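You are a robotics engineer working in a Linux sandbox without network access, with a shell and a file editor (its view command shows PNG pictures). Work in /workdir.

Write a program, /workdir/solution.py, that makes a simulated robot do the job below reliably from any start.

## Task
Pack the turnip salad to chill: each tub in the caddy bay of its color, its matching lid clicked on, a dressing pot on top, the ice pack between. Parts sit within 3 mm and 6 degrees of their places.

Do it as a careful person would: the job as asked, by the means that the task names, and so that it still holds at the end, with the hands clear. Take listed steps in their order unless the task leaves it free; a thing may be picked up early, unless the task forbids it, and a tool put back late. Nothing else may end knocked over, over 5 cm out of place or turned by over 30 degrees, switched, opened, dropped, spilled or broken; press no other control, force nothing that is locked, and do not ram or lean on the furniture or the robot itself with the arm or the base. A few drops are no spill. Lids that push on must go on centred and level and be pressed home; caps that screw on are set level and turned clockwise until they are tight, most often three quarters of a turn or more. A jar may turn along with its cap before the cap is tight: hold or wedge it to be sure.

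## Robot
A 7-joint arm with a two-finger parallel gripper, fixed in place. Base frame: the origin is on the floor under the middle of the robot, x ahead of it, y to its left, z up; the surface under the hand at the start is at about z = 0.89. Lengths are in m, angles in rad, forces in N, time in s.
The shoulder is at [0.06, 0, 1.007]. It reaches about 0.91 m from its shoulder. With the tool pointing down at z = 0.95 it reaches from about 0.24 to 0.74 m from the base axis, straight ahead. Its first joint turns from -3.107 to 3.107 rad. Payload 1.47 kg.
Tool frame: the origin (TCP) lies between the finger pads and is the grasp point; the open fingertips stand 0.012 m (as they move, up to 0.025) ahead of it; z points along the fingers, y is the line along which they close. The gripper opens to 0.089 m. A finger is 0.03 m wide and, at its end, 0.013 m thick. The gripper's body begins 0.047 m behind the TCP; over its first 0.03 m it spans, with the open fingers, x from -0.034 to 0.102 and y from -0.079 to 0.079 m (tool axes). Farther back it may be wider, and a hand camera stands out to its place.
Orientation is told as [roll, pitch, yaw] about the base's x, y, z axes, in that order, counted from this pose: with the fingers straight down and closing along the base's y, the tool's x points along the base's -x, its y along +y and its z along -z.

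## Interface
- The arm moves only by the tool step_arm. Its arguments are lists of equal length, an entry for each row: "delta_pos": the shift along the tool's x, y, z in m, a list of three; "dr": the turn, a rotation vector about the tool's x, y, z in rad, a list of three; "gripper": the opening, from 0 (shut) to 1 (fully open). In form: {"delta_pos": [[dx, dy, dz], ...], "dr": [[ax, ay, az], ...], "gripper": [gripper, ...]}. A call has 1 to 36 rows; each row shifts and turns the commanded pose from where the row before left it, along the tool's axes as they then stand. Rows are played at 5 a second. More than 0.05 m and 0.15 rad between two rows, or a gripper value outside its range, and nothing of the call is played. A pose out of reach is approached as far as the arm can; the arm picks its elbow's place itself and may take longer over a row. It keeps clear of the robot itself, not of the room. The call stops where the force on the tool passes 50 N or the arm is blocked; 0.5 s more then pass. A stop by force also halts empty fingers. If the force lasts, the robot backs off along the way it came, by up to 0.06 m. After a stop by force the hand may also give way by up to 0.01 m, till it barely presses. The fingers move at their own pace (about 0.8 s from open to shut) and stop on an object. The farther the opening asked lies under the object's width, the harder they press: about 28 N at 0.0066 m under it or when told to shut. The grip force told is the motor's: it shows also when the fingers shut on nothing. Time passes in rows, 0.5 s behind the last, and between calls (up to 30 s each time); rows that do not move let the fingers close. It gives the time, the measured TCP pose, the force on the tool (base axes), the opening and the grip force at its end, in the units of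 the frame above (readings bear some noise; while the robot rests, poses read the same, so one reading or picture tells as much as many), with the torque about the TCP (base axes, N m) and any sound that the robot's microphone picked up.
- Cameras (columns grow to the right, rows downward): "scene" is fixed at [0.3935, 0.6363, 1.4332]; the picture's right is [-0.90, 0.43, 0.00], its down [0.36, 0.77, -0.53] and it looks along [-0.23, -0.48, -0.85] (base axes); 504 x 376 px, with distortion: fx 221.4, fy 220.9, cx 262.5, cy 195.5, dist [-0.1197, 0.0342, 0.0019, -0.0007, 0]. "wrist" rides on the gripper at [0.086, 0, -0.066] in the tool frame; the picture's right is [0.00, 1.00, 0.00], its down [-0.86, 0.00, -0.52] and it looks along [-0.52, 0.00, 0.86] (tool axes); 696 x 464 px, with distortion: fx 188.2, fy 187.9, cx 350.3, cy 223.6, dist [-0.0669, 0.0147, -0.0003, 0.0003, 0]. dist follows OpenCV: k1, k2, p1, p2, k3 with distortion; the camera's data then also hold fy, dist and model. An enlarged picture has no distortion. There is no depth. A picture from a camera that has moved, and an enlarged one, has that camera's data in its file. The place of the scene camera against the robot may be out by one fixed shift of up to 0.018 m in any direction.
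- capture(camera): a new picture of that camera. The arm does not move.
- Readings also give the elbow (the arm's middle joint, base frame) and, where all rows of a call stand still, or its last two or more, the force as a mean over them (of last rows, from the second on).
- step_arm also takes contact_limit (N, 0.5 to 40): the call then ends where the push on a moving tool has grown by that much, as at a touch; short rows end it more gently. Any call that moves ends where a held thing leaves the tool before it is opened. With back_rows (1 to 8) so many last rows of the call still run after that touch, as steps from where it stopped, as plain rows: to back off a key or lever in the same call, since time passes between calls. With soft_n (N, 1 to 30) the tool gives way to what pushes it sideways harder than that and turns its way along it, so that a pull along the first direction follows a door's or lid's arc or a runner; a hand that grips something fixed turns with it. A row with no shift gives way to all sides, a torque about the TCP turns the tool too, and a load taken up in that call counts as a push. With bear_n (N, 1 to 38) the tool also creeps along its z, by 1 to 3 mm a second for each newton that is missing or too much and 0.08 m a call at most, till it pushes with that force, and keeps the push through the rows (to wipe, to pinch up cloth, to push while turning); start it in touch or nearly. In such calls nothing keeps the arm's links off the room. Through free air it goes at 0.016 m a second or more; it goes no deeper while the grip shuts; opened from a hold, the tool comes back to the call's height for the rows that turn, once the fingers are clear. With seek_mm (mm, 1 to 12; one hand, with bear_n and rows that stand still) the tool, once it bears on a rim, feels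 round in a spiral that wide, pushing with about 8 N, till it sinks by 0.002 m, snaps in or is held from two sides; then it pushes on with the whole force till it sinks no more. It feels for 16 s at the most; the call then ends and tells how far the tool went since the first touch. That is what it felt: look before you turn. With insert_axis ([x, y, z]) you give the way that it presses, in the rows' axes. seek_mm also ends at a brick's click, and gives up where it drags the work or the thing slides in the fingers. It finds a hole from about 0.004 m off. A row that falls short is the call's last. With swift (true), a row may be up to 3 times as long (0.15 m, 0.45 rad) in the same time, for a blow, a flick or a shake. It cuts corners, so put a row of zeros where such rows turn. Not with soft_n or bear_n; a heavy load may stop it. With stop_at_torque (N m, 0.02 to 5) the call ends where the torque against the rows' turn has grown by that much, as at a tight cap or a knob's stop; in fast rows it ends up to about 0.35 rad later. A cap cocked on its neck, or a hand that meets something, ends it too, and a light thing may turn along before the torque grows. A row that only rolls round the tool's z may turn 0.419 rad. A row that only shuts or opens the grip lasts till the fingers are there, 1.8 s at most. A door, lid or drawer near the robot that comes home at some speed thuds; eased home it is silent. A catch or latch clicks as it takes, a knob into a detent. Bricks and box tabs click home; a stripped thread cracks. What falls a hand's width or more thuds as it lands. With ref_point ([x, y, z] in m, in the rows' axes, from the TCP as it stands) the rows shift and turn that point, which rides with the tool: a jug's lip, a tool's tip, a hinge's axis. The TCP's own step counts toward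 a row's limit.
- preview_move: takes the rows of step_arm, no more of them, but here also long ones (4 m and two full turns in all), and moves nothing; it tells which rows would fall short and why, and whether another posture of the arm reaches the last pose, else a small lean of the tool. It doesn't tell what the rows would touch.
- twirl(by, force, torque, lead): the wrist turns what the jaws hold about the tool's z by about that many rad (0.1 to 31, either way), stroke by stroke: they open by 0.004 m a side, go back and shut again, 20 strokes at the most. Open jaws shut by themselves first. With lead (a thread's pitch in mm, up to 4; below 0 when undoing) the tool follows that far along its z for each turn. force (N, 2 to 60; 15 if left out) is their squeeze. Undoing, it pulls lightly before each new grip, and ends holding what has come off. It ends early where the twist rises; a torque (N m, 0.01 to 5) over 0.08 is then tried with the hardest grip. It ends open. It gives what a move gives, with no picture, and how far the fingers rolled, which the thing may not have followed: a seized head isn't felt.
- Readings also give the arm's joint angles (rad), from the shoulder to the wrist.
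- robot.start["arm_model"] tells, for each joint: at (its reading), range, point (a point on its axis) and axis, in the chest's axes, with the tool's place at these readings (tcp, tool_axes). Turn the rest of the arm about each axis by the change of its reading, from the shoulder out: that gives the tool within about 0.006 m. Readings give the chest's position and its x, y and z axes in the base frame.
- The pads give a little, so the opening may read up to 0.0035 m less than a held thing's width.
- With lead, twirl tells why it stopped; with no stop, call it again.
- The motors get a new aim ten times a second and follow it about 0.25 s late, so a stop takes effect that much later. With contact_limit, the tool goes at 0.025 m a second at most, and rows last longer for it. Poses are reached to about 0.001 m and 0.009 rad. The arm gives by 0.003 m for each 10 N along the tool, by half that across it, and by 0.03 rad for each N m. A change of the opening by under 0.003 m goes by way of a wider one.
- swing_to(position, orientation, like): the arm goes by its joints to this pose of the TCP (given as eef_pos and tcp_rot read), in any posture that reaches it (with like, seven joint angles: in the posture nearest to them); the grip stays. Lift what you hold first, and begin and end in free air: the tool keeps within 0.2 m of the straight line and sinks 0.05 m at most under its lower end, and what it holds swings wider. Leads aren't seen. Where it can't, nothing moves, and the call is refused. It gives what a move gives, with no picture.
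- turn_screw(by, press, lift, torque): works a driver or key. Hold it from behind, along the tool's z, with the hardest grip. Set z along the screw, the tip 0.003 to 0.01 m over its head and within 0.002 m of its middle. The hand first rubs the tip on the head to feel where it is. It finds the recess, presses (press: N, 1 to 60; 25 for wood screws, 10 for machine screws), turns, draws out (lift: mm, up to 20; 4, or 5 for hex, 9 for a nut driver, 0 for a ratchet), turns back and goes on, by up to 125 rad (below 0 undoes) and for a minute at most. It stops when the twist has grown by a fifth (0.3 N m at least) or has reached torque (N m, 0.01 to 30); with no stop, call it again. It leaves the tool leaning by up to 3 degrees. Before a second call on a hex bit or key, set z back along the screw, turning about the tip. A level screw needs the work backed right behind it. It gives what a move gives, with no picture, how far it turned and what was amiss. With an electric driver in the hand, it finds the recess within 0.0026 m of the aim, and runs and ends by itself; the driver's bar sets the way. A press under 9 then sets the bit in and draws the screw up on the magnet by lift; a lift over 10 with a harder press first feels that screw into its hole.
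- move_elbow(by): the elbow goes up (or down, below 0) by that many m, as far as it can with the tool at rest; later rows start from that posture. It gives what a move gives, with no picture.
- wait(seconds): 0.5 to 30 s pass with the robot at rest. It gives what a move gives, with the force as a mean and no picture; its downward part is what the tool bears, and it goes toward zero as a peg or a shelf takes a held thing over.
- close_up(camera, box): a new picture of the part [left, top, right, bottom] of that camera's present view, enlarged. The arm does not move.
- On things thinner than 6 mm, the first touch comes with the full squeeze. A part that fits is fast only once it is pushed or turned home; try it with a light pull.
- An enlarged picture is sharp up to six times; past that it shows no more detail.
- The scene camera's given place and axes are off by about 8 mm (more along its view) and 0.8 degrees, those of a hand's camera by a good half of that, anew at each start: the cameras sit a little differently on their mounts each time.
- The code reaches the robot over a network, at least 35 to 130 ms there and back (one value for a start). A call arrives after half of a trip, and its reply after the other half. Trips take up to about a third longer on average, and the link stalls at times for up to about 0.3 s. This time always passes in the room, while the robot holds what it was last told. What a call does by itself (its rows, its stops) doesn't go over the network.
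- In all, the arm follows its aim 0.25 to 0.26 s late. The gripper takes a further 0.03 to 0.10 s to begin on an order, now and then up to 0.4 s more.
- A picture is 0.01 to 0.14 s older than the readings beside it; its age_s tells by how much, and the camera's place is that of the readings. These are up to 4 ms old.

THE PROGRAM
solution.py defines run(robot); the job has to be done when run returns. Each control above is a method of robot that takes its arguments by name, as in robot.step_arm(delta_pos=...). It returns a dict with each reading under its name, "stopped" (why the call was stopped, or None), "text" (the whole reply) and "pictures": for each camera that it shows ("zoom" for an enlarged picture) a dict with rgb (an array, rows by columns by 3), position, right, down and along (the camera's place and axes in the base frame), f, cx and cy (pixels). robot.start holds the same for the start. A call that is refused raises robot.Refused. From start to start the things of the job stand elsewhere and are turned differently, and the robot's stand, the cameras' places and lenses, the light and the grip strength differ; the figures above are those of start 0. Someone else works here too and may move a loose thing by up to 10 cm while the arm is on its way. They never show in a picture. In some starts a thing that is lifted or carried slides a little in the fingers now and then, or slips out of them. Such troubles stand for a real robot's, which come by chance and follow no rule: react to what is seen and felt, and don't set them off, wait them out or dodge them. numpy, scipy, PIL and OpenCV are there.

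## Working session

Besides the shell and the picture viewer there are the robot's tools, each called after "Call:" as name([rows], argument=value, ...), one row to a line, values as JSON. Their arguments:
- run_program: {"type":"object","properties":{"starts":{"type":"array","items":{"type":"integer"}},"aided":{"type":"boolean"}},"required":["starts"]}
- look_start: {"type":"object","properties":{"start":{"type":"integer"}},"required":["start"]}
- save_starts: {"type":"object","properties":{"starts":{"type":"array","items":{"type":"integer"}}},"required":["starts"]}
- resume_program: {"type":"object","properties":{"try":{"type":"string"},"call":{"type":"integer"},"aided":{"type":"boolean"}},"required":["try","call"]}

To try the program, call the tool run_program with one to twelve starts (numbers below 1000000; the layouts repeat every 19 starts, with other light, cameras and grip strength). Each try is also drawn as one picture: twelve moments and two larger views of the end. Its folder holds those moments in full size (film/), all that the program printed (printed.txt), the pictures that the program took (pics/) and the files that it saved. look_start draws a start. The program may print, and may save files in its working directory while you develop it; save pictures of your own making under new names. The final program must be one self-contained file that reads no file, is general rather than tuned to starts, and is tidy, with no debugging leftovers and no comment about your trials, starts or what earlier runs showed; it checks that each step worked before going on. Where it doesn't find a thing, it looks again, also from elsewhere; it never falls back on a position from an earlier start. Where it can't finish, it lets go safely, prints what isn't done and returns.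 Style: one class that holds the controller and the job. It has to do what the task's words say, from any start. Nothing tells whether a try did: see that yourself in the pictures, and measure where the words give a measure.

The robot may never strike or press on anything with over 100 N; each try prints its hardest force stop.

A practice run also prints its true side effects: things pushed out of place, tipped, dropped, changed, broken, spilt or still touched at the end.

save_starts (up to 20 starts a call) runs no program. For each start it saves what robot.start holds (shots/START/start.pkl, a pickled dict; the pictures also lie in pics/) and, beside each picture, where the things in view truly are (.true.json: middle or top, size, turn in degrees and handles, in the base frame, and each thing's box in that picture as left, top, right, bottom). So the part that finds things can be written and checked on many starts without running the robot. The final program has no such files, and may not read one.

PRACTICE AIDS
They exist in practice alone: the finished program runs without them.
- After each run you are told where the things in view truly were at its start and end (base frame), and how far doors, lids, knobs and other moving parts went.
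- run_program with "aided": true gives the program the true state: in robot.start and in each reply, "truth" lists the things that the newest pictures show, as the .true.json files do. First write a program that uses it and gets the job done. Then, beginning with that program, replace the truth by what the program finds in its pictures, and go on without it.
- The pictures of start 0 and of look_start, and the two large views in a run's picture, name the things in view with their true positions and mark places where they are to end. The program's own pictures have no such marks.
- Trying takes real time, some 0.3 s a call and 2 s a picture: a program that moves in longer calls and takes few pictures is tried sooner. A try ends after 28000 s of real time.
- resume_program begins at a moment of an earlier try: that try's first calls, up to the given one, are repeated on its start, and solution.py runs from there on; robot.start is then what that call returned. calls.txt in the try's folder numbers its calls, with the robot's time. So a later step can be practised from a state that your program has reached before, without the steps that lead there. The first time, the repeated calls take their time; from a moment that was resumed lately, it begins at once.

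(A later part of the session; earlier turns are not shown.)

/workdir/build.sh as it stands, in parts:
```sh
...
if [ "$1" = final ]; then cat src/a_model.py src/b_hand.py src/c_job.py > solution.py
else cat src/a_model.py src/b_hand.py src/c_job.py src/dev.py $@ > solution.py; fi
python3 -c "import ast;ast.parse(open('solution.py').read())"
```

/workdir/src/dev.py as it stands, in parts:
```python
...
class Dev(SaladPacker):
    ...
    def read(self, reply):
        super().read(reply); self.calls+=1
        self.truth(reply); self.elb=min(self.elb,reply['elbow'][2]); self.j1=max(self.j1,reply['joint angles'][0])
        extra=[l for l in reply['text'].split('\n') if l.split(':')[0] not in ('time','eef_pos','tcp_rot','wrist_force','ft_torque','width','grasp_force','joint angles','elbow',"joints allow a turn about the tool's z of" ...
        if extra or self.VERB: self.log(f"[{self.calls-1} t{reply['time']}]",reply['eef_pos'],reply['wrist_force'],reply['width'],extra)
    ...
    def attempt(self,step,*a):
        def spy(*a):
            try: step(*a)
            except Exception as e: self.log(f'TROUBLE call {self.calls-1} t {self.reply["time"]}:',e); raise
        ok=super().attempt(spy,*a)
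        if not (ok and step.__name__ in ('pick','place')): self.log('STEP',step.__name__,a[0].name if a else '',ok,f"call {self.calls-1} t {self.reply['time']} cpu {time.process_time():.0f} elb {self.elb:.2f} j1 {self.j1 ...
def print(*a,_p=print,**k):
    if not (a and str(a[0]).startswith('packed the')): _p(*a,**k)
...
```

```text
the arm stopped on its way: stopped in row 3: the arm was blocked (arm near the robot's body); the commanded pose is now the measured one
not packed: red tub, yellow tub, green tub, blue tub, red lid, yellow lid, green lid, blue lid, pot for the red lid, pot for the yellow lid, pot for the green lid, pot for the blue lid, ice pack

start 180: the program ran to its end; ended at 2701 s after 1349 calls; force stops 0; side effects: salad tub blue on the floor; ice pack on the floor; salad tub green is still touched; ice pack was dropped, not set down; salad tub green was dropped, not set down; salad tub blue was dropped, not set down; picture: runs/019_start180/film.png
truly, at the start (base frame, m): stoneware caddy middle [0.437, 0.356, 0.905], turned -45.0 degrees; red salad tub middle [0.203, 0.509, 0.92], turned -44.0 degrees; dressing pot middle [0.254, 0.42, 0.913], turned -46.0 degrees; yellow salad tub middle [0.18, 0.667, 0.92], turned -45.0 degrees; dressing pot middle [0.288, 0.453, 0.913], turned -46.0 degrees; green salad tub middle [0.27, 0.572, 0.92], turned -46.0 degrees; dressing pot middle [0.322, 0.485, 0.913], turned -46.0 degrees; blue salad tub middle [0.113, 0.604, 0.92], turned -47.0 degrees; dressing pot middle [0.356, 0.518, 0.913], turned -46.0 degrees; ice pack middle [0.6, 0.215, 0.937], turned 45.0 degrees; red tub lid middle [0.799, 0.083, 0.904], turned -46.0 degrees; yellow tub lid middle [0.733, 0.017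, 0.904], turned -45.0 degrees; green tub lid middle [0.637, 0.112, 0.904], turned -44.0 degrees; blue tub lid middle [0.703, 0.179, 0.904], turned -43.0 degrees; tub tray middle [0.214, 0.565, 0.896], turned -46.0 degrees
truly, at the end (base frame, m): stoneware caddy middle [0.437, 0.356, 0.905], turned -45.0 degrees; red salad tub middle [0.209, 0.514, 0.92], turned -45.0 degrees; dressing pot middle [0.274, 0.483, 0.913], turned -174.0 degrees; yellow salad tub middle [0.184, 0.662, 0.92], turned -46.0 degrees; dressing pot middle [0.299, 0.459, 0.913], turned -51.0 degrees; green salad tub middle [0.108, 0.122, 0.768], turned -131.0 degrees; dressing pot middle [0.322, 0.485, 0.913], turned -46.0 degrees; blue salad tub middle [-0.043, 0.265, 0.028], turned -178.0 degrees; dressing pot middle [0.356, 0.518, 0.913], turned -46.0 degrees; ice pack middle [-0.181, 0.313, 0.043], turned 45.0 degrees; red tub lid middle [0.799, 0.083, 0.904], turned -46.0 degrees; yellow tub lid middle [0.733, 0.017, 0.904], turned -45.0 degrees; green tub lid middle [0.637, 0.112, 0.904], turned -44.0 degrees; blue tub lid middle [0.703, 0.179, 0.904], turned -43.0 degrees
truly, parts that move: processor speed dial turns from 0 (shut) to 100 (open) degrees: 0 at the start, 0 to 0 on the way, 0 at the end
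the arm stopped on its way: out of reach
the arm stopped on its way: out of reach
the arm stopped on its way: out of reach
the arm stopped on its way: out of reach
the arm stopped on its way: out of reach
the arm stopped on its way: out of reach
the arm stopped on its way: out of reach
the arm stopped on its way: out of reach
found no free grasp on the green tub
the green tub does not sit in its place
the arm stopped on its way: out of reach
the arm stopped on its way: out of reach
the arm stopped on its way: out of reach
the green tub slipped out of the fingers
the arm stopped on its way: out of reach
the arm stopped on its way: out of reach
the arm stopped on its way: out of reach
the arm stopped on its way: out of reach
the arm stopped on its way: out of reach
the arm stopped on its way: out of reach
the arm stopped on its way: out of reach
the arm stopped on its way: out of reach
the arm stopped on its way: out of reach
the arm stopped on its way: out of reach
the arm stopped on its way: out of reach
the arm stopped on its way: out of reach
the arm stopped on its way: out of reach
the arm stopped on its way: out of reach
the arm stopped on its way: out of reach
the arm stopped on its way: out of reach
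the arm stopped on its way: out of reach
the arm stopped on its way: out of reach
the arm stopped on its way: out of reach
the arm stopped on its way: out of reach
not packed: red tub, yellow tub, green tub, blue tub, red lid, yellow lid, green lid, blue lid, pot for the red lid, pot for the yellow lid, pot for the green lid, pot for the blue lid, ice pack

start 201: the program ran to its end; ended at 2260 s after 1182 calls; force stops 0; side effects: salad tub yellow on the floor; salad tub green on the floor; salad tub blue on the floor; ice pack is still touched; salad tub blue was dropped, not set down; salad tub green was dropped, not set down; picture: runs/019_start201/film.png
truly, at the start (base frame, m): stoneware caddy middle [0.334, 0.253, 0.905], turned -45.0 degrees; red salad tub middle [0.098, 0.402, 0.92], turned -44.0 degrees; dressing pot middle [0.148, 0.314, 0.913], turned -46.0 degrees; yellow salad tub middle [0.074, 0.561, 0.92], turned -45.0 degrees; dressing pot middle [0.182, 0.346, 0.913], turned -46.0 degrees; green salad tub middle [0.164, 0.466, 0.92], turned -46.0 degrees; dressing pot middle [0.216, 0.379, 0.913], turned -46.0 degrees; blue salad tub middle [0.007, 0.497, 0.92], turned -47.0 degrees; dressing pot middle [0.25, 0.411, 0.913], turned -46.0 degrees; ice pack middle [0.478, 0.109, 0.937], turned 43.0 degrees; red tub lid middle [0.672, -0.03, 0.904], turned -48.0 degrees; yellow tub lid middle [0.603, -0.094, 0.904], turned -47.0 degrees; green tub lid middle [0.511, 0.004, 0.904], turned -46.0 degrees; blue tub lid middle [0.58, 0.068, 0.904], turned -45.0 degrees; lid tray middle [0.57, 0.01, 0.896], turned -47.0 degrees
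truly, at the end (base frame, m): stoneware caddy middle [0.334, 0.253, 0.905], turned -45.0 degrees; red salad tub middle [0.095, 0.401, 0.92], turned -43.0 degrees; dressing pot middle [0.149, 0.315, 0.913], turned -45.0 degrees; dressing pot middle [0.182, 0.347, 0.913], turned -46.0 degrees; dressing pot middle [0.216, 0.379, 0.913], turned -46.0 degrees; dressing pot middle [0.25, 0.412, 0.913], turned -46.0 degrees; red tub lid middle [0.672, -0.03, 0.904], turned -48.0 degrees; yellow tub lid middle [0.603, -0.094, 0.904], turned -47.0 degrees; green tub lid middle [0.511, 0.004, 0.904], turned -46.0 degrees; blue tub lid middle [0.58, 0.068, 0.904], turned -45.0 degrees; tub tray middle [0.108, 0.458, 0.896], turned -46.0 degrees; sponge middle [0.622, 0.212, 0.906]; lid tray middle [0.57, 0.01, 0.896], turned -47.0 degrees; salad bowl lid middle [0.37, 0.58, 0.9], turned 155.0 degrees; measuring teaspoon middle [0.629, 0.42, 0.897], turned -120.0 degrees
truly, parts that move: processor speed dial turns from 0 (shut) to 100 (open) degrees: 0 at the start, 0 to 0 on the way, 0 at the end
the red tub is nowhere to be seen
the yellow tub slipped out of the fingers
the green tub is nowhere to be seen
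the blue tub slipped out of the fingers
the red tub is nowhere to be seen
the arm stopped on its way: out of reach
the green tub is nowhere to be seen
the arm stopped on its way: out of reach
the red tub is nowhere to be seen
the arm stopped on its way: out of reach
the green tub slipped out of the fingers
the arm stopped on its way: out of reach
the red tub slipped out of the fingers
the arm stopped on its way: out of reach
the green tub slipped out of the fingers
the arm stopped on its way: out of reach
the arm stopped on its way: out of reach
the arm stopped on its way: out of reach
the arm stopped on its way: out of reach
the arm stopped on its way: out of reach
the arm stopped on its way: out of reach
the arm stopped on its way: out of reach
the arm stopped on its way: out of reach
the arm stopped on its way: out of reach
the ice pack slipped out of the fingers
the arm stopped on its way: out of reach
the arm stopped on its way: out of reach
the arm stopped on its way: out of reach
the arm stopped on its way: out of reach
the arm stopped on its way: out of reach
not packed: red tub, yellow tub, green tub, blue tub, red lid, yellow lid, green lid, blue lid, pot for the red lid, pot for the yellow lid, pot for the green lid, pot for the blue lid, ice pack

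start 222: the program ran to its end; ended at 3398 s after 1557 calls; force stops 0; side effects: ice pack on the floor; picture: runs/019_start222/film.png
truly, at the start (base frame, m): stoneware caddy middle [0.334, 0.323, 0.905], turned -45.0 degrees; red salad tub middle [0.099, 0.474, 0.92], turned -42.0 degrees; dressing pot middle [0.153, 0.387, 0.913], turned -44.0 degrees; yellow salad tub middle [0.068, 0.631, 0.92], turned -43.0 degrees; dressing pot middle [0.186, 0.421, 0.913], turned -44.0 degrees; green salad tub middle [0.163, 0.54, 0.92], turned -44.0 degrees; dressing pot middle [0.218, 0.455, 0.913], turned -44.0 degrees; blue salad tub middle [0.004, 0.565, 0.92], turned -45.0 degrees; dressing pot middle [0.251, 0.489, 0.913], turned -44.0 degrees; ice pack middle [0.461, 0.213, 0.937], turned 40.0 degrees; red tub lid middle [0.647, 0.063, 0.904], turned -51.0 degrees; yellow tub lid middle [0.574, 0.003, 0.904], turned -50.0 degrees; green tub lid middle [0.488, 0.107, 0.904], turned -49.0 degrees; blue tub lid middle [0.561, 0.167, 0.904], turned -48.0 degrees; lid tray middle [0.547, 0.109, 0.896], turned -50.0 degrees
truly, at the end (base frame, m): stoneware caddy middle [0.334, 0.323, 0.905], turned -45.0 degrees; red salad tub middle [0.098, 0.481, 0.92], turned -41.0 degrees; dressing pot middle [0.153, 0.387, 0.913], turned -44.0 degrees; yellow salad tub middle [0.07, 0.636, 0.92], turned -43.0 degrees; dressing pot middle [0.186, 0.421, 0.913], turned -44.0 degrees; green salad tub middle [0.159, 0.54, 0.92], turned -43.0 degrees; dressing pot middle [0.218, 0.455, 0.913], turned -44.0 degrees; blue salad tub middle [0.006, 0.573, 0.92], turned -45.0 degrees; dressing pot middle [0.251, 0.489, 0.913], turned -44.0 degrees; ice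 pack middle [-0.451, -0.202, 0.011], turned 26.0 degrees; red tub lid middle [0.647, 0.063, 0.904], turned -51.0 degrees; yellow tub lid middle [0.574, 0.003, 0.904], turned -50.0 degrees; green tub lid middle [0.488, 0.107, 0.904], turned -49.0 degrees; blue tub lid middle [0.561, 0.167, 0.904], turned -48.0 degrees; tub tray middle [0.107, 0.53, 0.896], turned -44.0 degrees
truly, parts that move: processor speed dial turns from 0 (shut) to 100 (open) degrees: 0 at the start, 0 to 0 on the way, 0 at the end
the red tub is nowhere to be seen
the yellow tub is nowhere to be seen
the green tub is nowhere to be seen
the blue tub is nowhere to be seen
the red tub is nowhere to be seen
the yellow tub is nowhere to be seen
the green tub is nowhere to be seen
the blue tub is nowhere to be seen
the red tub is nowhere to be seen
the yellow tub is nowhere to be seen
the green tub is nowhere to be seen
the blue tub is nowhere to be seen
the red tub is nowhere to be seen
the yellow tub is nowhere to be seen
the green tub is nowhere to be seen
the blue tub is nowhere to be seen
the red tub is nowhere to be seen
the yellow tub is nowhere to be seen
the green tub is nowhere to be seen
the blue tub is nowhere to be seen
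the red tub is nowhere to be seen
the yellow tub is nowhere to be seen
the green tub is nowhere to be seen
the blue tub is nowhere to be seen
the arm stopped on its way: out of reach
the arm stopped on its way: out of reach
the arm stopped on its way: out of reach
the arm stopped on its way: out of reach
the arm stopped on its way: out of reach
the arm stopped on its way: out of reach
the arm stopped on its way: out of reach
not packed: red tub, yellow tub, green tub, blue tub, red lid, yellow lid, green lid, blue lid, pot for the red lid, pot for the yellow lid, pot for the green lid, pot for the blue lid, ice pack

start 242: the program ran to its end; ended at 3543 s after 1720 calls; force stops 0; side effects: ice pack on the floor; picture: runs/019_start242/film.png
truly, at the start (base frame, m): stoneware caddy middle [0.511, 0.217, 0.905], turned -45.0 degrees; red salad tub middle [0.273, 0.383, 0.92], turned -44.0 degrees; dressing pot middle [0.325, 0.295, 0.913], turned -46.0 degrees; yellow salad tub middle [0.247, 0.541, 0.92], turned -45.0 degrees; dressing pot middle [0.358, 0.327, 0.913], turned -46.0 degrees; green salad tub middle [0.339, 0.447, 0.92], turned -46.0 degrees; dressing pot middle [0.392, 0.36, 0.913], turned -46.0 degrees; blue salad tub middle [0.182, 0.476, 0.92], turned -47.0 degrees; dressing pot middle [0.426, 0.393, 0.913], turned -46.0 degrees; ice pack middle [0.652, 0.082, 0.937], turned 46.0 degrees; red tub lid middle [0.852, -0.048, 0.904], turned -45.0 degrees; yellow tub lid middle [0.786, -0.115, 0.904], turned -44.0 degrees; green tub lid middle [0.69, -0.021, 0.904], turned -43.0 degrees; blue tub lid middle [0.755, 0.047, 0.904], turned -42.0 degrees; tub tray middle [0.283, 0.438, 0.896], turned -46.0 degrees;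 processor speed dial middle [0.275, 0.663, 0.948], turned to 0.0 degrees (shut 0.0, open 100.0)
truly, at the end (base frame, m): stoneware caddy middle [0.567, 0.254, 0.905], turned -35.0 degrees; red salad tub middle [0.276, 0.381, 0.92], turned -45.0 degrees; dressing pot middle [0.325, 0.295, 0.913], turned -46.0 degrees; yellow salad tub middle [0.257, 0.546, 0.92], turned -47.0 degrees; dressing pot middle [0.358, 0.327, 0.913], turned -46.0 degrees; green salad tub middle [0.341, 0.453, 0.92], turned -46.0 degrees; dressing pot middle [0.392, 0.36, 0.913], turned -46.0 degrees; blue salad tub middle [0.177, 0.48, 0.92], turned -48.0 degrees; dressing pot middle [0.426, 0.393, 0.913], turned -46.0 degrees; ice pack middle [-0.232, 0.382, 0.011], turned -73.0 degrees; red tub lid middle [0.852, -0.048, 0.904], turned -45.0 degrees; green tub lid middle [0.69, -0.021, 0.904], turned -43.0 degrees; blue tub lid middle [0.755, 0.047, 0.904], turned -42.0 degrees; sponge middle [0.799, 0.177, 0.906]; lid tray middle [0.748, -0.012, 0.896], turned -44.0 degrees; measuring teaspoon middle [0.805, 0.384, 0.897], turned -120.0 degrees
truly, parts that move: processor speed dial turns from 0 (shut) to 100 (open) degrees: 0 at the start, 0 to 0 on the way, 0 at the end; safety pin slides from 0 (shut) to 5 (open) mm: -0 at the start, -0 to -0 on the way, -0 at the end; processor spindle turns from 0 (shut) to 360 (open) degrees: 0 at the start, 0 to 0 on the way, 0 at the end
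the red tub is nowhere to be seen
the yellow tub is nowhere to be seen
the green tub is nowhere to be seen
the blue tub is nowhere to be seen
the red tub is nowhere to be seen
the yellow tub is nowhere to be seen
the green tub is nowhere to be seen
the blue tub is nowhere to be seen
the red tub is nowhere to be seen
the yellow tub is nowhere to be seen
the green tub is nowhere to be seen
the blue tub is nowhere to be seen
the red tub is nowhere to be seen
the yellow tub is nowhere to be seen
the green tub is nowhere to be seen
the blue tub is nowhere to be seen
the red tub is nowhere to be seen
the yellow tub is nowhere to be seen
the green tub is nowhere to be seen
the blue tub is nowhere to be seen
the red tub is nowhere to be seen
the yellow tub is nowhere to be seen
the green tub is nowhere to be seen
the blue tub is nowhere to be seen
the ice pack slipped out of the fingers
the arm stopped on its way: out of reach
the arm stopped on its way: out of reach
the arm stopped on its way: out of reach
the arm stopped on its way: out of reach
the arm stopped on its way: out of reach
not packed: red tub, yellow tub, green tub, blue tub, red lid, yellow lid, green lid, blue lid, pot for the red lid, pot for the yellow lid, pot for the green lid, pot for the blue lid, ice pack

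start 262: the program ran to its end; ended at 3970 s after 1943 calls; force stops 0; side effects: salad tub red on the floor; salad tub yellow on the floor; salad tub blue on the floor; ice pack on the floor; salad tub blue was dropped, not set down; salad tub red was dropped, not set down; picture: runs/019_start262/film.png
truly, at the start (base frame, m): stoneware caddy middle [0.348, 0.279, 0.905], turned -43.0 degrees; red salad tub middle [0.145, 0.448, 0.92], turned -43.0 degrees; dressing pot middle [0.197, 0.36, 0.913], turned -45.0 degrees; yellow salad tub middle [0.117, 0.605, 0.92], turned -44.0 degrees; dressing pot middle [0.231, 0.394, 0.913], turned -45.0 degrees; green salad tub middle [0.21, 0.513, 0.92], turned -45.0 degrees; dressing pot middle [0.264, 0.427, 0.913], turned -45.0 degrees; blue salad tub middle [0.052, 0.54, 0.92], turned -46.0 degrees; dressing pot middle [0.297, 0.46, 0.913], turned -45.0 degrees; ice pack middle [0.488, 0.166, 0.937], turned 49.0 degrees; red tub lid middle [0.704, 0.054, 0.904], turned -46.0 degrees; yellow tub lid middle [0.632, -0.024, 0.904], turned -41.0 degrees; green tub lid middle [0.531, 0.065, 0.904], turned -40.0 degrees; blue tub lid middle [0.593, 0.135, 0.904], turned -39.0 degrees; lid tray middle [0.589, 0.076, 0.896], turned -41.0 degrees
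truly, at the end (base frame, m): stoneware caddy middle [0.348, 0.279, 0.905], turned -43.0 degrees; dressing pot middle [0.198, 0.36, 0.913], turned -45.0 degrees; yellow salad tub middle [1.345, -0.977, 0.026], turned -47.0 degrees; dressing pot middle [0.231, 0.394, 0.913], turned -45.0 degrees; green salad tub middle [0.21, 0.512, 0.92], turned -46.0 degrees; dressing pot middle [0.264, 0.427, 0.913], turned -45.0 degrees; blue salad tub middle [0.935, -0.845, 0.028], turned -143.0 degrees; dressing pot middle [0.297, 0.46, 0.913], turned -45.0 degrees; red tub lid middle [0.704, 0.054, 0.904], turned -46.0 degrees; yellow tub lid middle [0.632, -0.024, 0.904], turned -41.0 degrees; green tub lid middle [0.531, 0.065, 0.904], turned -40.0 degrees; blue tub lid middle [0.593, 0.135, 0.904], turned -39.0 degrees; tub tray middle [0.154, 0.504, 0.896], turned -45.0 degrees; lid tray middle [0.589, 0.076, 0.896], turned -41.0 degrees; sponge middle [0.658, 0.248, 0.906]; salad bowl lid middle [0.405, 0.616, 0.9], turned 155.0 degrees
truly, parts that move: processor speed dial turns from 0 (shut) to 100 (open) degrees: 0 at the start, 0 to 0 on the way, 0 at the end
the red tub slipped out of the fingers
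the yellow tub slipped out of the fingers
the green tub is nowhere to be seen
the blue tub is nowhere to be seen
the arm stopped on its way: out of reach
the arm stopped on its way: out of reach
the green tub is nowhere to be seen
the blue tub slipped out of the fingers
the arm stopped on its way: out of reach
the arm stopped on its way: out of reach
the green tub is nowhere to be seen
the arm stopped on its way: out of reach
the arm stopped on its way: out of reach
the arm stopped on its way: out of reach
the green tub is nowhere to be seen
the arm stopped on its way: out of reach
the arm stopped on its way: out of reach
the arm stopped on its way: out of reach
the green tub is nowhere to be seen
the arm stopped on its way: out of reach
the arm stopped on its way: out of reach
the arm stopped on its way: out of reach
the green tub is nowhere to be seen
the arm stopped on its way: out of reach
the ice pack slipped out of the fingers
the arm stopped on its way: out of reach
the arm stopped on its way: out of reach
the arm stopped on its way: out of reach
the arm stopped on its way: out of reach
the arm stopped on its way: out of reach
not packed: red tub, yellow tub, green tub, blue tub, red lid, yellow lid, green lid, blue lid, pot for the red lid, pot for the yellow lid, pot for the green lid, pot for the blue lid, ice pack

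start 283: the program ran to its end; ended at 2860 s after 1474 calls; force stops 3, the hardest at 64 N; side effects: salad tub red on the floor; salad tub yellow on the floor; salad tub blue on the floor; ice pack on the floor; salad tub green is still touched; salad tub blue was dropped, not set down; picture: runs/019_start283/film.png
truly, at the start (base frame, m): stoneware caddy middle [0.405, 0.323, 0.905], turned -45.0 degrees; red salad tub middle [0.168, 0.476, 0.92], turned -42.0 degrees; dressing pot middle [0.223, 0.39, 0.913], turned -44.0 degrees; yellow salad tub middle [0.137, 0.633, 0.92], turned -43.0 degrees; dressing pot middle [0.255, 0.424, 0.913], turned -44.0 degrees; green salad tub middle [0.232, 0.542, 0.92], turned -44.0 degrees; dressing pot middle [0.288, 0.458, 0.913], turned -44.0 degrees; blue salad tub middle [0.073, 0.566, 0.92], turned -45.0 degrees; dressing pot middle [0.32, 0.492, 0.913], turned -44.0 degrees; ice pack middle [0.539, 0.175, 0.937], turned 44.0 degrees; red tub lid middle [0.735, 0.039, 0.904], turned -47.0 degrees; yellow tub lid middle [0.667, -0.026, 0.904], turned -46.0 degrees; green tub lid middle [0.573, 0.071, 0.904], turned -45.0 degrees; blue tub lid middle [0.641, 0.136, 0.904], turned -44.0 degrees; tub tray middle [0.176, 0.532, 0.896], turned -44.0 degrees; processor speed dial middle [0.169, 0.768, 0.948], turned to 0.0 degrees (shut 0.0, open 100.0)
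truly, at the end (base frame, m): stoneware caddy middle [0.405, 0.323, 0.905], turned -45.0 degrees; dressing pot middle [0.224, 0.387, 0.913], turned -44.0 degrees; yellow salad tub middle [0.012, 0.322, 0.028], turned 149.0 degrees; dressing pot middle [0.26, 0.421, 0.913], turned -43.0 degrees; green salad tub middle [0.189, -0.044, 0.096], turned -13.0 degrees; dressing pot middle [0.288, 0.458, 0.913], turned -44.0 degrees; blue salad tub middle [-0.13, 0.587, 0.026], turned 45.0 degrees; dressing pot middle [0.32, 0.492, 0.913], turned -44.0 degrees; ice pack middle [-0.285, 0.333, 0.011], turned 93.0 degrees; red tub lid middle [0.735, 0.039, 0.904], turned -47.0 degrees; yellow tub lid middle [0.667, -0.026, 0.904], turned -46.0 degrees; green tub lid middle [0.573, 0.071, 0.904], turned -45.0 degrees; blue tub lid middle [0.641, 0.136, 0.904], turned -44.0 degrees; tub tray middle [0.176, 0.532, 0.896], turned -44.0 degrees; salad bowl lid middle [0.44, 0.651, 0.9], turned 155.0 degrees; sponge middle [0.693, 0.283, 0.906]
truly, parts that move: processor speed dial turns from 0 (shut) to 100 (open) degrees: 0 at the start, 0 to 0 on the way, 0 at the end
the red tub slipped out of the fingers
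the arm stopped on its way: out of reach
the green tub slipped out of the fingers
the blue tub slipped out of the fingers
the arm stopped on its way: out of reach
the yellow tub slipped out of the fingers
the arm stopped on its way: out of reach
the arm stopped on its way: out of reach
the arm stopped on its way: out of reach
the arm stopped on its way: out of reach
the arm stopped on its way: out of reach
the arm stopped on its way: out of reach
the arm stopped on its way: out of reach
the arm stopped on its way: out of reach
the arm stopped on its way: out of reach
the arm stopped on its way: out of reach
the arm stopped on its way: out of reach
the arm stopped on its way: out of reach
the arm stopped on its way: out of reach
the arm stopped on its way: out of reach
the arm stopped on its way: out of reach
the arm stopped on its way: out of reach
the arm stopped on its way: out of reach
the arm stopped on its way: out of reach
the ice pack slipped out of the fingers
the arm stopped on its way: out of reach
the arm stopped on its way: out of reach
the arm stopped on its way: out of reach
the arm stopped on its way: out of reach
the arm stopped on its way: out of reach
not packed: red tub, yellow tub, green tub, blue tub, red lid, yellow lid, green lid, blue lid, pot for the red lid, pot for the yellow lid, pot for the green lid, pot for the blue lid, ice pack

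start 291: the program ran to its end; ended at 3085 s after 1492 calls; force stops 0; side effects: salad tub red on the floor; salad tub blue on the floor; ice pack was dropped, not set down; salad tub red was dropped, not set down; salad tub blue was dropped, not set down; picture: runs/019_start291/film.png
truly, at the start (base frame, m): stoneware caddy middle [0.37, 0.288, 0.905], turned -45.0 degrees; red salad tub middle [0.145, 0.448, 0.92], turned -43.0 degrees; dressing pot middle [0.197, 0.36, 0.913], turned -45.0 degrees; yellow salad tub middle [0.117, 0.605, 0.92], turned -44.0 degrees; dressing pot middle [0.231, 0.394, 0.913], turned -45.0 degrees; green salad tub middle [0.21, 0.513, 0.92], turned -45.0 degrees; dressing pot middle [0.264, 0.427, 0.913], turned -45.0 degrees; blue salad tub middle [0.063, 0.53, 0.92], turned 44.0 degrees; dressing pot middle [0.297, 0.46, 0.913], turned -45.0 degrees; ice pack middle [0.513, 0.139, 0.937], turned 49.0 degrees; red tub lid middle [0.72, 0.021, 0.904], turned -42.0 degrees; yellow tub lid middle [0.659, -0.05, 0.904], turned -41.0 degrees; green tub lid middle [0.557, 0.039, 0.904], turned -40.0 degrees; blue tub lid middle [0.619, 0.109, 0.904], turned -39.0 degrees; lid tray middle [0.615, 0.05, 0.896], turned -41.0 degrees
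truly, at the end (base frame, m): stoneware caddy middle [0.37, 0.288, 0.905], turned -45.0 degrees; red salad tub middle [-0.34, 0.786, 0.026], turned -48.0 degrees; dressing pot middle [0.197, 0.36, 0.913], turned -45.0 degrees; yellow salad tub middle [0.12, 0.606, 0.92], turned -44.0 degrees; dressing pot middle [0.231, 0.394, 0.913], turned -45.0 degrees; green salad tub middle [0.206, 0.522, 0.92], turned -46.0 degrees; dressing pot middle [0.264, 0.427, 0.913], turned -45.0 degrees; blue salad tub middle [0.373, 0.041, 0.026], turned -72.0 degrees; dressing pot middle [0.297, 0.46, 0.913], turned -45.0 degrees; ice pack middle [0.153, 0.551, 0.289], turned 86.0 degrees; red tub lid middle [0.72, 0.021, 0.904], turned -42.0 degrees; yellow tub lid middle [0.659, -0.05, 0.904], turned -41.0 degrees; green tub lid middle [0.557, 0.039, 0.904], turned -40.0 degrees; blue tub lid middle [0.619, 0.109, 0.904], turned -39.0 degrees; tub tray middle [0.154, 0.504, 0.896], turned -45.0 degrees; salad bowl lid middle [0.405, 0.616, 0.9], turned 155.0 degrees
truly, parts that move: processor speed dial turns from 0 (shut) to 100 (open) degrees: 0 at the start, 0 to 0 on the way, 0 at the end
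the arm stopped on its way: out of reach
found no free grasp on the yellow tub
the yellow tub does not sit in its place
the arm stopped on its way: out of reach
the arm stopped on its way: out of reach
the arm stopped on its way: out of reach
found no free grasp on the yellow tub
the yellow tub does not sit in its place
the arm stopped on its way: out of reach
the blue tub slipped out of the fingers
the arm stopped on its way: out of reach
the arm stopped on its way: out of reach
the arm stopped on its way: out of reach
the arm stopped on its way: out of reach
the arm stopped on its way: out of reach
the arm stopped on its way: out of reach
the arm stopped on its way: out of reach
the arm stopped on its way: out of reach
the red tub slipped out of the fingers
the arm stopped on its way: out of reach
the arm stopped on its way: out of reach
the arm stopped on its way: out of reach
the arm stopped on its way: out of reach
the arm stopped on its way: out of reach
the arm stopped on its way: out of reach
the arm stopped on its way: out of reach
the ice pack slipped out of the fingers
the arm stopped on its way: out of reach
the arm stopped on its way: stopped in row 18: the arm was blocked (forearm on something outside); the commanded pose is now the measured one
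the arm stopped on its way: out of reach
the arm stopped on its way: stopped in row 18: the arm was blocked (forearm on something outside); the commanded pose is now the measured one
the arm stopped on its way: out of reach
not packed: red tub, yellow tub, green tub, blue tub, red lid, yellow lid, green lid, blue lid, pot for the red lid, pot for the yellow lid, pot for the green lid, pot for the blue lid, ice pack

start 320: the program ran to its end; ended at 2506 s after 1259 calls; force stops 0; side effects: salad tub red on the floor; ice pack on the floor; picture: runs/019_start320/film.png
truly, at the start (base frame, m): stoneware caddy middle [0.476, 0.323, 0.905], turned -45.0 degrees; red salad tub middle [0.243, 0.47, 0.92], turned -44.0 degrees; dressing pot middle [0.295, 0.382, 0.913], turned -46.0 degrees; yellow salad tub middle [0.217, 0.628, 0.92], turned -45.0 degrees; dressing pot middle [0.328, 0.415, 0.913], turned -46.0 degrees; green salad tub middle [0.309, 0.534, 0.92], turned -46.0 degrees; dressing pot middle [0.362, 0.447, 0.913], turned -46.0 degrees; blue salad tub middle [0.164, 0.556, 0.92], turned 137.0 degrees; dressing pot middle [0.396, 0.48, 0.913], turned -46.0 degrees; ice pack middle [0.593, 0.196, 0.937], turned 47.0 degrees; red tub lid middle [0.797, 0.071, 0.904], turned -44.0 degrees; yellow tub lid middle [0.733, 0.002, 0.904], turned -43.0 degrees; green tub lid middle [0.634, 0.094, 0.904], turned -42.0 degrees; blue tub lid middle [0.698, 0.163, 0.904], turned -41.0 degrees; lid tray middle [0.692, 0.104, 0.896], turned -43.0 degrees
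truly, at the end (base frame, m): stoneware caddy middle [0.476, 0.323, 0.905], turned -45.0 degrees; red salad tub middle [0.093, -0.521, 0.026], turned 135.0 degrees; dressing pot middle [0.295, 0.383, 0.913], turned -44.0 degrees; yellow salad tub middle [0.202, 0.611, 0.92], turned -45.0 degrees; dressing pot middle [0.328, 0.415, 0.913], turned -46.0 degrees; green salad tub middle [0.395, 0.415, 0.946], turned -116.0 degrees; dressing pot middle [0.358, 0.449, 0.913], turned -43.0 degrees; blue salad tub middle [0.164, 0.556, 0.92], turned 137.0 degrees; dressing pot middle [0.396, 0.483, 0.913], turned -46.0 degrees; ice pack middle [0.585, -0.122, 0.011], turned 135.0 degrees; red tub lid middle [0.797, 0.071, 0.904], turned -44.0 degrees; yellow tub lid middle [0.733, 0.002, 0.904], turned -43.0 degrees; green tub lid middle [0.634, 0.094, 0.904], turned -42.0 degrees; blue tub lid middle [0.698, 0.163, 0.904], turned -41.0 degrees; tub tray middle [0.253, 0.526, 0.896], turned -46.0 degrees; sponge middle [0.764, 0.283, 0.906]
truly, parts that move: processor speed dial turns from 0 (shut) to 100 (open) degrees: 0 at the start, 0 to 0 on the way, 0 at the end
the red tub is nowhere to be seen
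the yellow tub is nowhere to be seen
the green tub is nowhere to be seen
the fingers met something on their way round the blue tub
the blue tub does not sit in its place
the red tub is nowhere to be seen
found no free grasp on the yellow tub
the yellow tub does not sit in its place
the green tub is nowhere to be seen
found no free grasp on the blue tub
the blue tub does not sit in its place
the red tub is nowhere to be seen
found no free grasp on the yellow tub
the yellow tub does not sit in its place
the green tub is nowhere to be seen
found no free grasp on the blue tub
the blue tub does not sit in its place
the red tub is nowhere to be seen
found no free grasp on the yellow tub
the yellow tub does not sit in its place
the green tub is nowhere to be seen
found no free grasp on the blue tub
the blue tub does not sit in its place
the red tub is nowhere to be seen
found no free grasp on the yellow tub
the yellow tub does not sit in its place
the green tub is nowhere to be seen
found no free grasp on the blue tub
the blue tub does not sit in its place
the arm stopped on its way: out of reach
found no free grasp on the yellow tub
the yellow tub does not sit in its place
the arm stopped on its way: out of reach
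found no free grasp on the blue tub
the blue tub does not sit in its place
the ice pack slipped out of the fingers
the arm stopped on its way: out of reach
the arm stopped on its way: out of reach
the arm stopped on its way: out of reach
the arm stopped on its way: out of reach
the arm stopped on its way: out of reach
not packed: red tub, yellow tub, green tub, blue tub, red lid, yellow lid, green lid, blue lid, pot for the red lid, pot for the yellow lid, pot for the green lid, pot for the blue lid, ice pack

start 341: the program ran to its end; ended at 2708 s after 1297 calls; force stops 0; side effects: ice pack on the floor; picture: runs/019_start341/film.png
truly, at the start (base frame, m): stoneware caddy middle [0.472, 0.313, 0.905], turned -44.0 degrees; red salad tub middle [0.234, 0.492, 0.92], turned -41.0 degrees; dressing pot middle [0.289, 0.407, 0.913], turned -43.0 degrees; yellow salad tub middle [0.201, 0.649, 0.92], turned -42.0 degrees; dressing pot middle [0.322, 0.441, 0.913], turned -43.0 degrees; green salad tub middle [0.297, 0.559, 0.92], turned -43.0 degrees; dressing pot middle [0.354, 0.475, 0.913], turned -43.0 degrees; blue salad tub middle [0.138, 0.582, 0.92], turned -44.0 degrees; dressing pot middle [0.386, 0.51, 0.913], turned -43.0 degrees; ice pack middle [0.602, 0.173, 0.937], turned 45.0 degrees; red tub lid middle [0.8, 0.04, 0.904], turned -46.0 degrees; yellow tub lid middle [0.734, -0.026, 0.904], turned -45.0 degrees; green tub lid middle [0.639, 0.069, 0.904], turned -44.0 degrees; blue tub lid middle [0.705, 0.136, 0.904], turned -43.0 degrees; tub tray middle [0.241, 0.548, 0.896], turned -43.0 degrees; processor speed dial middle [0.24, 0.768, 0.948], turned to 0.0 degrees (shut 0.0, open 100.0)
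truly, at the end (base frame, m): stoneware caddy middle [0.472, 0.313, 0.905], turned -44.0 degrees; red salad tub middle [0.238, 0.494, 0.92], turned -39.0 degrees; dressing pot middle [0.306, 0.463, 0.913], turned -156.0 degrees; yellow salad tub middle [0.201, 0.647, 0.92], turned -42.0 degrees; dressing pot middle [0.335, 0.45, 0.913], turned -51.0 degrees; green salad tub middle [0.29, 0.558, 0.92], turned -43.0 degrees; dressing pot middle [0.354, 0.475, 0.913], turned -43.0 degrees; blue salad tub middle [0.137, 0.581, 0.92], turned -46.0 degrees; dressing pot middle [0.386, 0.51, 0.913], turned -43.0 degrees; ice pack middle [-0.143, 0.34, 0.011], turned 99.0 degrees; red tub lid middle [0.8, 0.04, 0.904], turned -46.0 degrees; yellow tub lid middle [0.734, -0.026, 0.904], turned -45.0 degrees; green tub lid middle [0.639, 0.069, 0.904], turned -44.0 degrees; blue tub lid middle [0.705, 0.136, 0.904], turned -43.0 degrees; tub tray middle [0.241, 0.549, 0.896], turned -43.0 degrees; salad bowl lid middle [0.511, 0.651, 0.9], turned 155.0 degrees
truly, parts that move: processor speed dial turns from 0 (shut) to 100 (open) degrees: 0 at the start, 0 to 0 on the way, 0 at the end; safety pin slides from 0 (shut) to 5 (open) mm: -0 at the start, -0 to -0 on the way, -0 at the end
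the red tub is nowhere to be seen
the yellow tub is nowhere to be seen
found no free grasp on the green tub
the green tub does not sit in its place
the blue tub is nowhere to be seen
the red tub is nowhere to be seen
found no free grasp on the yellow tub
the yellow tub does not sit in its place
the green tub is nowhere to be seen
the blue tub is nowhere to be seen
the red tub slipped out of the fingers
the yellow tub is nowhere to be seen
the arm stopped on its way: out of reach
found no free grasp on the blue tub
the blue tub does not sit in its place
the red tub is nowhere to be seen
the yellow tub is nowhere to be seen
the green tub is nowhere to be seen
the blue tub is nowhere to be seen
the red tub is nowhere to be seen
found no free grasp on the yellow tub
the yellow tub does not sit in its place
the green tub is nowhere to be seen
the blue tub slipped out of the fingers
the red tub is nowhere to be seen
found no free grasp on the yellow tub
the yellow tub does not sit in its place
the green tub is nowhere to be seen
the blue tub is nowhere to be seen
the ice pack slipped out of the fingers
the arm stopped on its way: out of reach
the arm stopped on its way: out of reach
the arm stopped on its way: out of reach
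the arm stopped on its way: out of reach
the arm stopped on its way: out of reach
not packed: red tub, yellow tub, green tub, blue tub, red lid, yellow lid, green lid, blue lid, pot for the red lid, pot for the yellow lid, pot for the green lid, pot for the blue lid, ice pack
```

```bash
cd /workdir; python3 - <<'EOF'
p='src/dev.py'; s=open(p).read()
s=s.replace('''j1 {self.j1:.2f}"); return ok''','''j1 {self.j1:.2f}")
        return ok''')
open(p,'w').write(s)
EOF
tail -7 src/dev.py | cut -c1-120; echo "grip checks in run 019:"; cat runs/019_*/log.txt | grep -c " grip "; grep -n -A22 "ice pack slipped" runs/019_start136/log.txt | cut -c1-330; du -sh runs; df -h . | tail -1
```

```text
        ok=super().attempt(spy,*a)
        if not (ok and step.__name__ in ('pick','place')): self.log('STEP',step.__name__,a[0].name if a else '',ok,f"cal
        return ok
def print(*a,_p=print,**k):
    if not (a and str(a[0]).startswith('packed the')): _p(*a,**k)
def run(robot):
    Dev(robot).run()
grip checks in run 019:
0
246:TROUBLE call 1478 t 3337.0: the ice pack slipped out of the fingers
247-STEP pack ice pack False call 1478 t 3337.0 cpu 444 elb 1.06 j1 2.42
248-  TRUTH moved ice pack [0.267, 0.097, 0.348] [0.16, -0.062, 0.089] 61.0 0 call 1480
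249-[1479 t3338.4] [0.1982, 0.0757, 1.1388] [0.1, -0.2, 0.1] 0.0396 ['heard: thud']
250-  unwind [-0.53  1.52  2.86  2.13 -0.46  2.45  1.34] [ 0.45 -1.    0.    2.26  0.02  1.89 -0.43] 5.6 
251-  p569 update red bay True sc 1.00 sp 0.11 z 0.8996 tilt 0.0 err [0.2 0.2 0.6] yaw 0.1 truetilt 0
252-  p570 update yellow bay True sc 1.00 sp 0.10 z 0.8996 tilt 0.0 err [0.5 0.5 0.6] yaw 0.1 truetilt 0
253-  p571 update green bay True sc 1.00 sp 0.10 z 0.8996 tilt 0.0 err [0.5 0.3 0.6] yaw 0.1 truetilt 0
254-  p572 update blue bay True sc 1.00 sp 0.09 z 0.8996 tilt 0.0 err [0.4 0.2 0.6] yaw 0.1 truetilt 0
255-  p573 update ice pack False sc 0.06 sp 10.00 z 0.8944 tilt 0.0 err [ 40.6 140.3 848.4] yaw -0.8 truetilt 0
256-  unwind [ 0.34 -1.64 -0.14  2.6   0.07  1.77 -0.44] [ 0.34 -1.64 -0.14  2.6   0.07  1.77 -0.44] 1.3 
257-  unwind [ 0.58 -0.32  0.93  1.96 -0.06  1.03  0.77] [ 1.53 -0.17  0.12  1.96 -0.36  1.08  0.99] 3.1 
258-  unwind [ 1.37 -0.8  -0.96  2.11 -0.54  1.13 -0.21] [-0.11 -0.35  0.12  2.12  0.4   1.07 -0.92] 4.0 
259-  unwind [-0.14 -1.72  0.08  2.56  0.48  1.98 -0.66] [ 2.13 -1.5   0.01  2.57 -0.45  1.93  1.16] 4.6 
260-[1509 t3391.9] [0.1071, -0.0241, 1.1106] [0.4, -0.1, 0.4] 0.0396 ['out of reach, approached as far as the arm can: row 3 (row 3: joint 1, 7 at its end (1 is at the shoulder); short by 0.001 m and 0.052 rad)']
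261-TROUBLE call 1510 t 3393.2: the arm stopped on its way: out of reach
262-STEP pack ice pack False call 1510 t 3393.2 cpu 449 elb 1.01 j1 3.07
263-  unwind [ 3.07 -1.4   0.04  2.36  0.08  2.5  -3.05] [-2.58 -1.4  -0.05  2.39  0.23  2.4  -2.33] 8.1 
264-[1513 t3405.2] [0.1607, 0.1144, 1.0677] [-0.7, 0.3, 0.7] 0.0396 ['the forearm leant on something, up to 44 N', 'hardest press of base, trunk or arm so far: 43 N', 'stops so far: 1', 'stopped in row 16: the arm was blocked (forearm on something outside); the commanded pose is now the measured one']
265-[1514 t3406.4] [0.1606, 0.1141, 1.0677] [-0.3, 0.3, 0.1] 0.0396 ['the forearm leant on something, up to 4 N', 'hardest press of base, trunk or arm so far: 43 N', 'stops so far: 1']
266-TROUBLE call 1514 t 3406.4: the arm stopped on its way: stopped in row 16: the arm was blocked (forearm on something outside); the commanded pose is now the measured one
267-STEP pack ice pack False call 1514 t 3406.4 cpu 449 elb 0.97 j1 3.07
268-[1515 t3407.6] [0.1597, 0.1138, 1.0707] [0.3, 0.1, 0.3] 0.0396 ['the forearm leant on something, up to 54 N', 'hardest press of base, trunk or arm so far: 53 N', 'stops so far: 2', 'stopped in row 3: the arm was blocked (forearm on something outside); the commanded pose is now the measured one']
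5.2G	runs
/dev/vda        252G  6.7G   75G   9% /
```

```bash
cd /workdir; grep -h -E "force|blocked" runs/019_*/log.txt | grep -v TROUBLE | cut -c1-260 | head -20; echo; grep -h "out of reach" runs/019_*/log.txt | grep -v TROUBLE | sed -E 's/.*\] [0-9.]+ \[//' | sed -E 's/[0-9]+(\.[0-9]+)?/N/g' | sort | uniq -c | sort -rn | head -8 | cut -c1-330
```

```text
[72 t161.8] [0.3712, -0.0854, 1.1526] [0.9, 27.4, 21.8] 0.0167 ['the forearm leant on something, up to 56 N', 'hardest press of base, trunk or arm so far: 56 N', 'stops so far: 1, the hardest at 59 N', 'stopped in row 25: the force on the tool passed its limit
[778 t1629.2] [0.3824, -0.1022, 1.1523] [12.2, 34.0, 29.8] 0.0271 ['the forearm leant on something, up to 63 N', 'hardest press of base, trunk or arm so far: 62 N', 'stops so far: 2, the hardest at 59 N', 'stopped in row 26: the arm was blocked (forearm on som
[1513 t3405.2] [0.1607, 0.1144, 1.0677] [-0.7, 0.3, 0.7] 0.0396 ['the forearm leant on something, up to 44 N', 'hardest press of base, trunk or arm so far: 43 N', 'stops so far: 1', 'stopped in row 16: the arm was blocked (forearm on something outside); the co
[1515 t3407.6] [0.1597, 0.1138, 1.0707] [0.3, 0.1, 0.3] 0.0396 ['the forearm leant on something, up to 54 N', 'hardest press of base, trunk or arm so far: 53 N', 'stops so far: 2', 'stopped in row 3: the arm was blocked (forearm on something outside); the comm
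[1540 t3452.4] [0.195, 0.2402, 1.0543] [0.0, -0.3, 0.6] 0.0396 ["out of reach, approached as far as the arm can: row 3 (row 3: the arm would meet the robot's body; short by 0.021 m and 0.0 rad)", 'the upper arm leant on something, up to 25 N', 'hardest press o
[592 t1153.5] [0.0755, 0.5105, 1.0918] [0.1, 1.2, -3.6] 0.0221 ['stops so far: 1', "stopped in row 3: the arm was blocked (arm near the robot's body); the commanded pose is now the measured one"]
[140 t295.5] [0.3873, -0.0886, 1.1638] [3.3, 13.4, 13.5] 0.0179 ['the forearm leant on something, up to 57 N', 'hardest press of base, trunk or arm so far: 56 N', 'stops so far: 1, the hardest at 59 N', 'stopped in row 26: the force on the tool passed its limi
[192 t408.7] [0.3994, -0.1073, 1.1501] [4.3, 21.3, 11.6] 0.0255 ['the forearm leant on something, up to 48 N', 'hardest press of base, trunk or arm so far: 56 N', 'stops so far: 2, the hardest at 59 N', 'stopped in row 27: the force on the tool passed its limi
[246 t522.7] [0.3919, -0.1006, 1.1579] [3.7, 25.4, 18.4] 0.0264 ['the forearm leant on something, up to 61 N', 'hardest press of base, trunk or arm so far: 60 N', 'stops so far: 3, the hardest at 64 N', 'stopped in row 26: the force on the tool passed its limi
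[1388 t2923.0] [0.1692, 0.1304, 1.0649] [-0.6, -0.4, 0.3] 0.0399 ['the forearm leant on something, up to 53 N', 'hardest press of base, trunk or arm so far: 51 N', 'stops so far: 1', 'stopped in row 18: the arm was blocked (forearm on something outside); the c
[1428 t3000.7] [0.1682, 0.1303, 1.0641] [0.7, 0.4, -0.1] 0.0399 ['the forearm leant on something, up to 48 N', 'hardest press of base, trunk or arm so far: 51 N', 'stops so far: 2', 'stopped in row 18: the arm was blocked (forearm on something outside); the co

     97 "out of reach, approached as far as the arm can: row N (row N: the arm would meet the robot's body; short by N m and N rad)"]
     32 "out of reach, approached as far as the arm can: row N (row N: the arm would meet the robot's body; short by N m and N rad)", 'hardest press of base, trunk or arm so far: N N']
     30 "out of reach, approached as far as the arm can: row N (row N: the arm would meet the robot's body; short by N m and N rad)", 'hardest press of base, trunk or arm so far: N N', 'stops so far: N, the hardest at N N']
     10 'out of reach, approached as far as the arm can: row N (row N: joint N, N at its end (N is at the shoulder); short by N m and N rad)', 'hardest press of base, trunk or arm so far: N N', 'stops so far: N, the hardest at N N']
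      6 'out of reach, approached as far as the arm can: row N (row N: joint N, N at its end (N is at the shoulder); short by N m and N rad)']
      3 "out of reach, approached as far as the arm can: row N (row N: the arm would meet the robot's body; short by N m and N rad)", 'the forearm leant on something, up to N N']
      3 "out of reach, approached as far as the arm can: row N (row N: the arm would meet the robot's body; short by N m and N rad)", 'the forearm leant on something, up to N N', 'hardest press of base, trunk or arm so far: N N', 'stops so far: N, the hardest at N N']
      3 "out of reach, approached as far as the arm can: row N (row N: the arm can't take that pose from this posture; short by N m and N rad)", 'the forearm leant on something, up to N N', 'heard: thud, thud', 'hardest press of base, trunk or arm so far: N N', 'stops so far: N, the hardest at N N']
```

```bash
cd /workdir; sed -n 1,26p runs/019_start115/log.txt | cut -c1-250 | grep -v discover; sed -n 55,80p runs/019_start115/calls.txt | cut -c1-200; ls runs/019_start115/film | head -20
```

```text
  sights 20
  calib [-0.43  0.17  1.68 -7.51  8.42  0.35  0.07] [0.31 0.62 0.88]
  unwind [ 1.1   0.19 -1.12  1.65  0.56  1.15 -1.01] [-0.1   0.09  0.21  1.67  0.33  1.08 -0.87] 7.6 
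  p9 update ice pack True sc 0.89 sp 0.24 z 0.8941 tilt 0.0 err [0.4 0.1 0.1] yaw -0.2 truetilt 0
STEP locate ice pack True call 22 t 57.5 cpu 30 elb 1.29 j1 1.31
STEP prepare  True call 22 t 57.5 cpu 30 elb 1.29 j1 1.31
  p10 update red tub True sc 0.98 sp 0.11 z 0.8941 tilt 0.0 err [-0.7  0.8  0.1] yaw 0.4 truetilt 0
  unwind [ 0.49  0.16  0.72  1.69 -0.11  1.34 -1.17] [ 1.02  0.13  0.14  1.56 -0.02  1.45 -1.24] 3.0 
  p12 update red tub False sc 0.00 sp 10.00 z 0.8941 tilt 0.0 err [-64.7  58.8 -96.9] yaw 0.4 truetilt 0
55 112.9 s close_up
56 119.6 s step_arm
57 119.7 s close_up
58 127.9 s step_arm
59 128.6 s step_arm
60 128.7 s close_up
61 130.1 s step_arm
62 136.4 s step_arm
63 136.4 s close_up
64 141.3 s step_arm
65 141.4 s close_up
66 145.3 s step_arm
67 145.3 s close_up
68 148.2 s step_arm
69 148.3 s close_up
70 154.2 s step_arm
71 154.3 s close_up
72 161.8 s step_arm
73 164.7 s step_arm
74 165.8 s step_arm
75 166.8 s step_arm
76 170.5 s swing_to
77 174.2 s step_arm
78 174.2 s close_up
79 175.9 s step_arm
80 175.9 s close_up
00_0s.png
01_62s.png
02_136s.png
03_220s.png
04_353s.png
05_560s.png
06_876s.png
07_1087s.png
08_1348s.png
09_1663s.png
10_2157s.png
11_2537s.png
```

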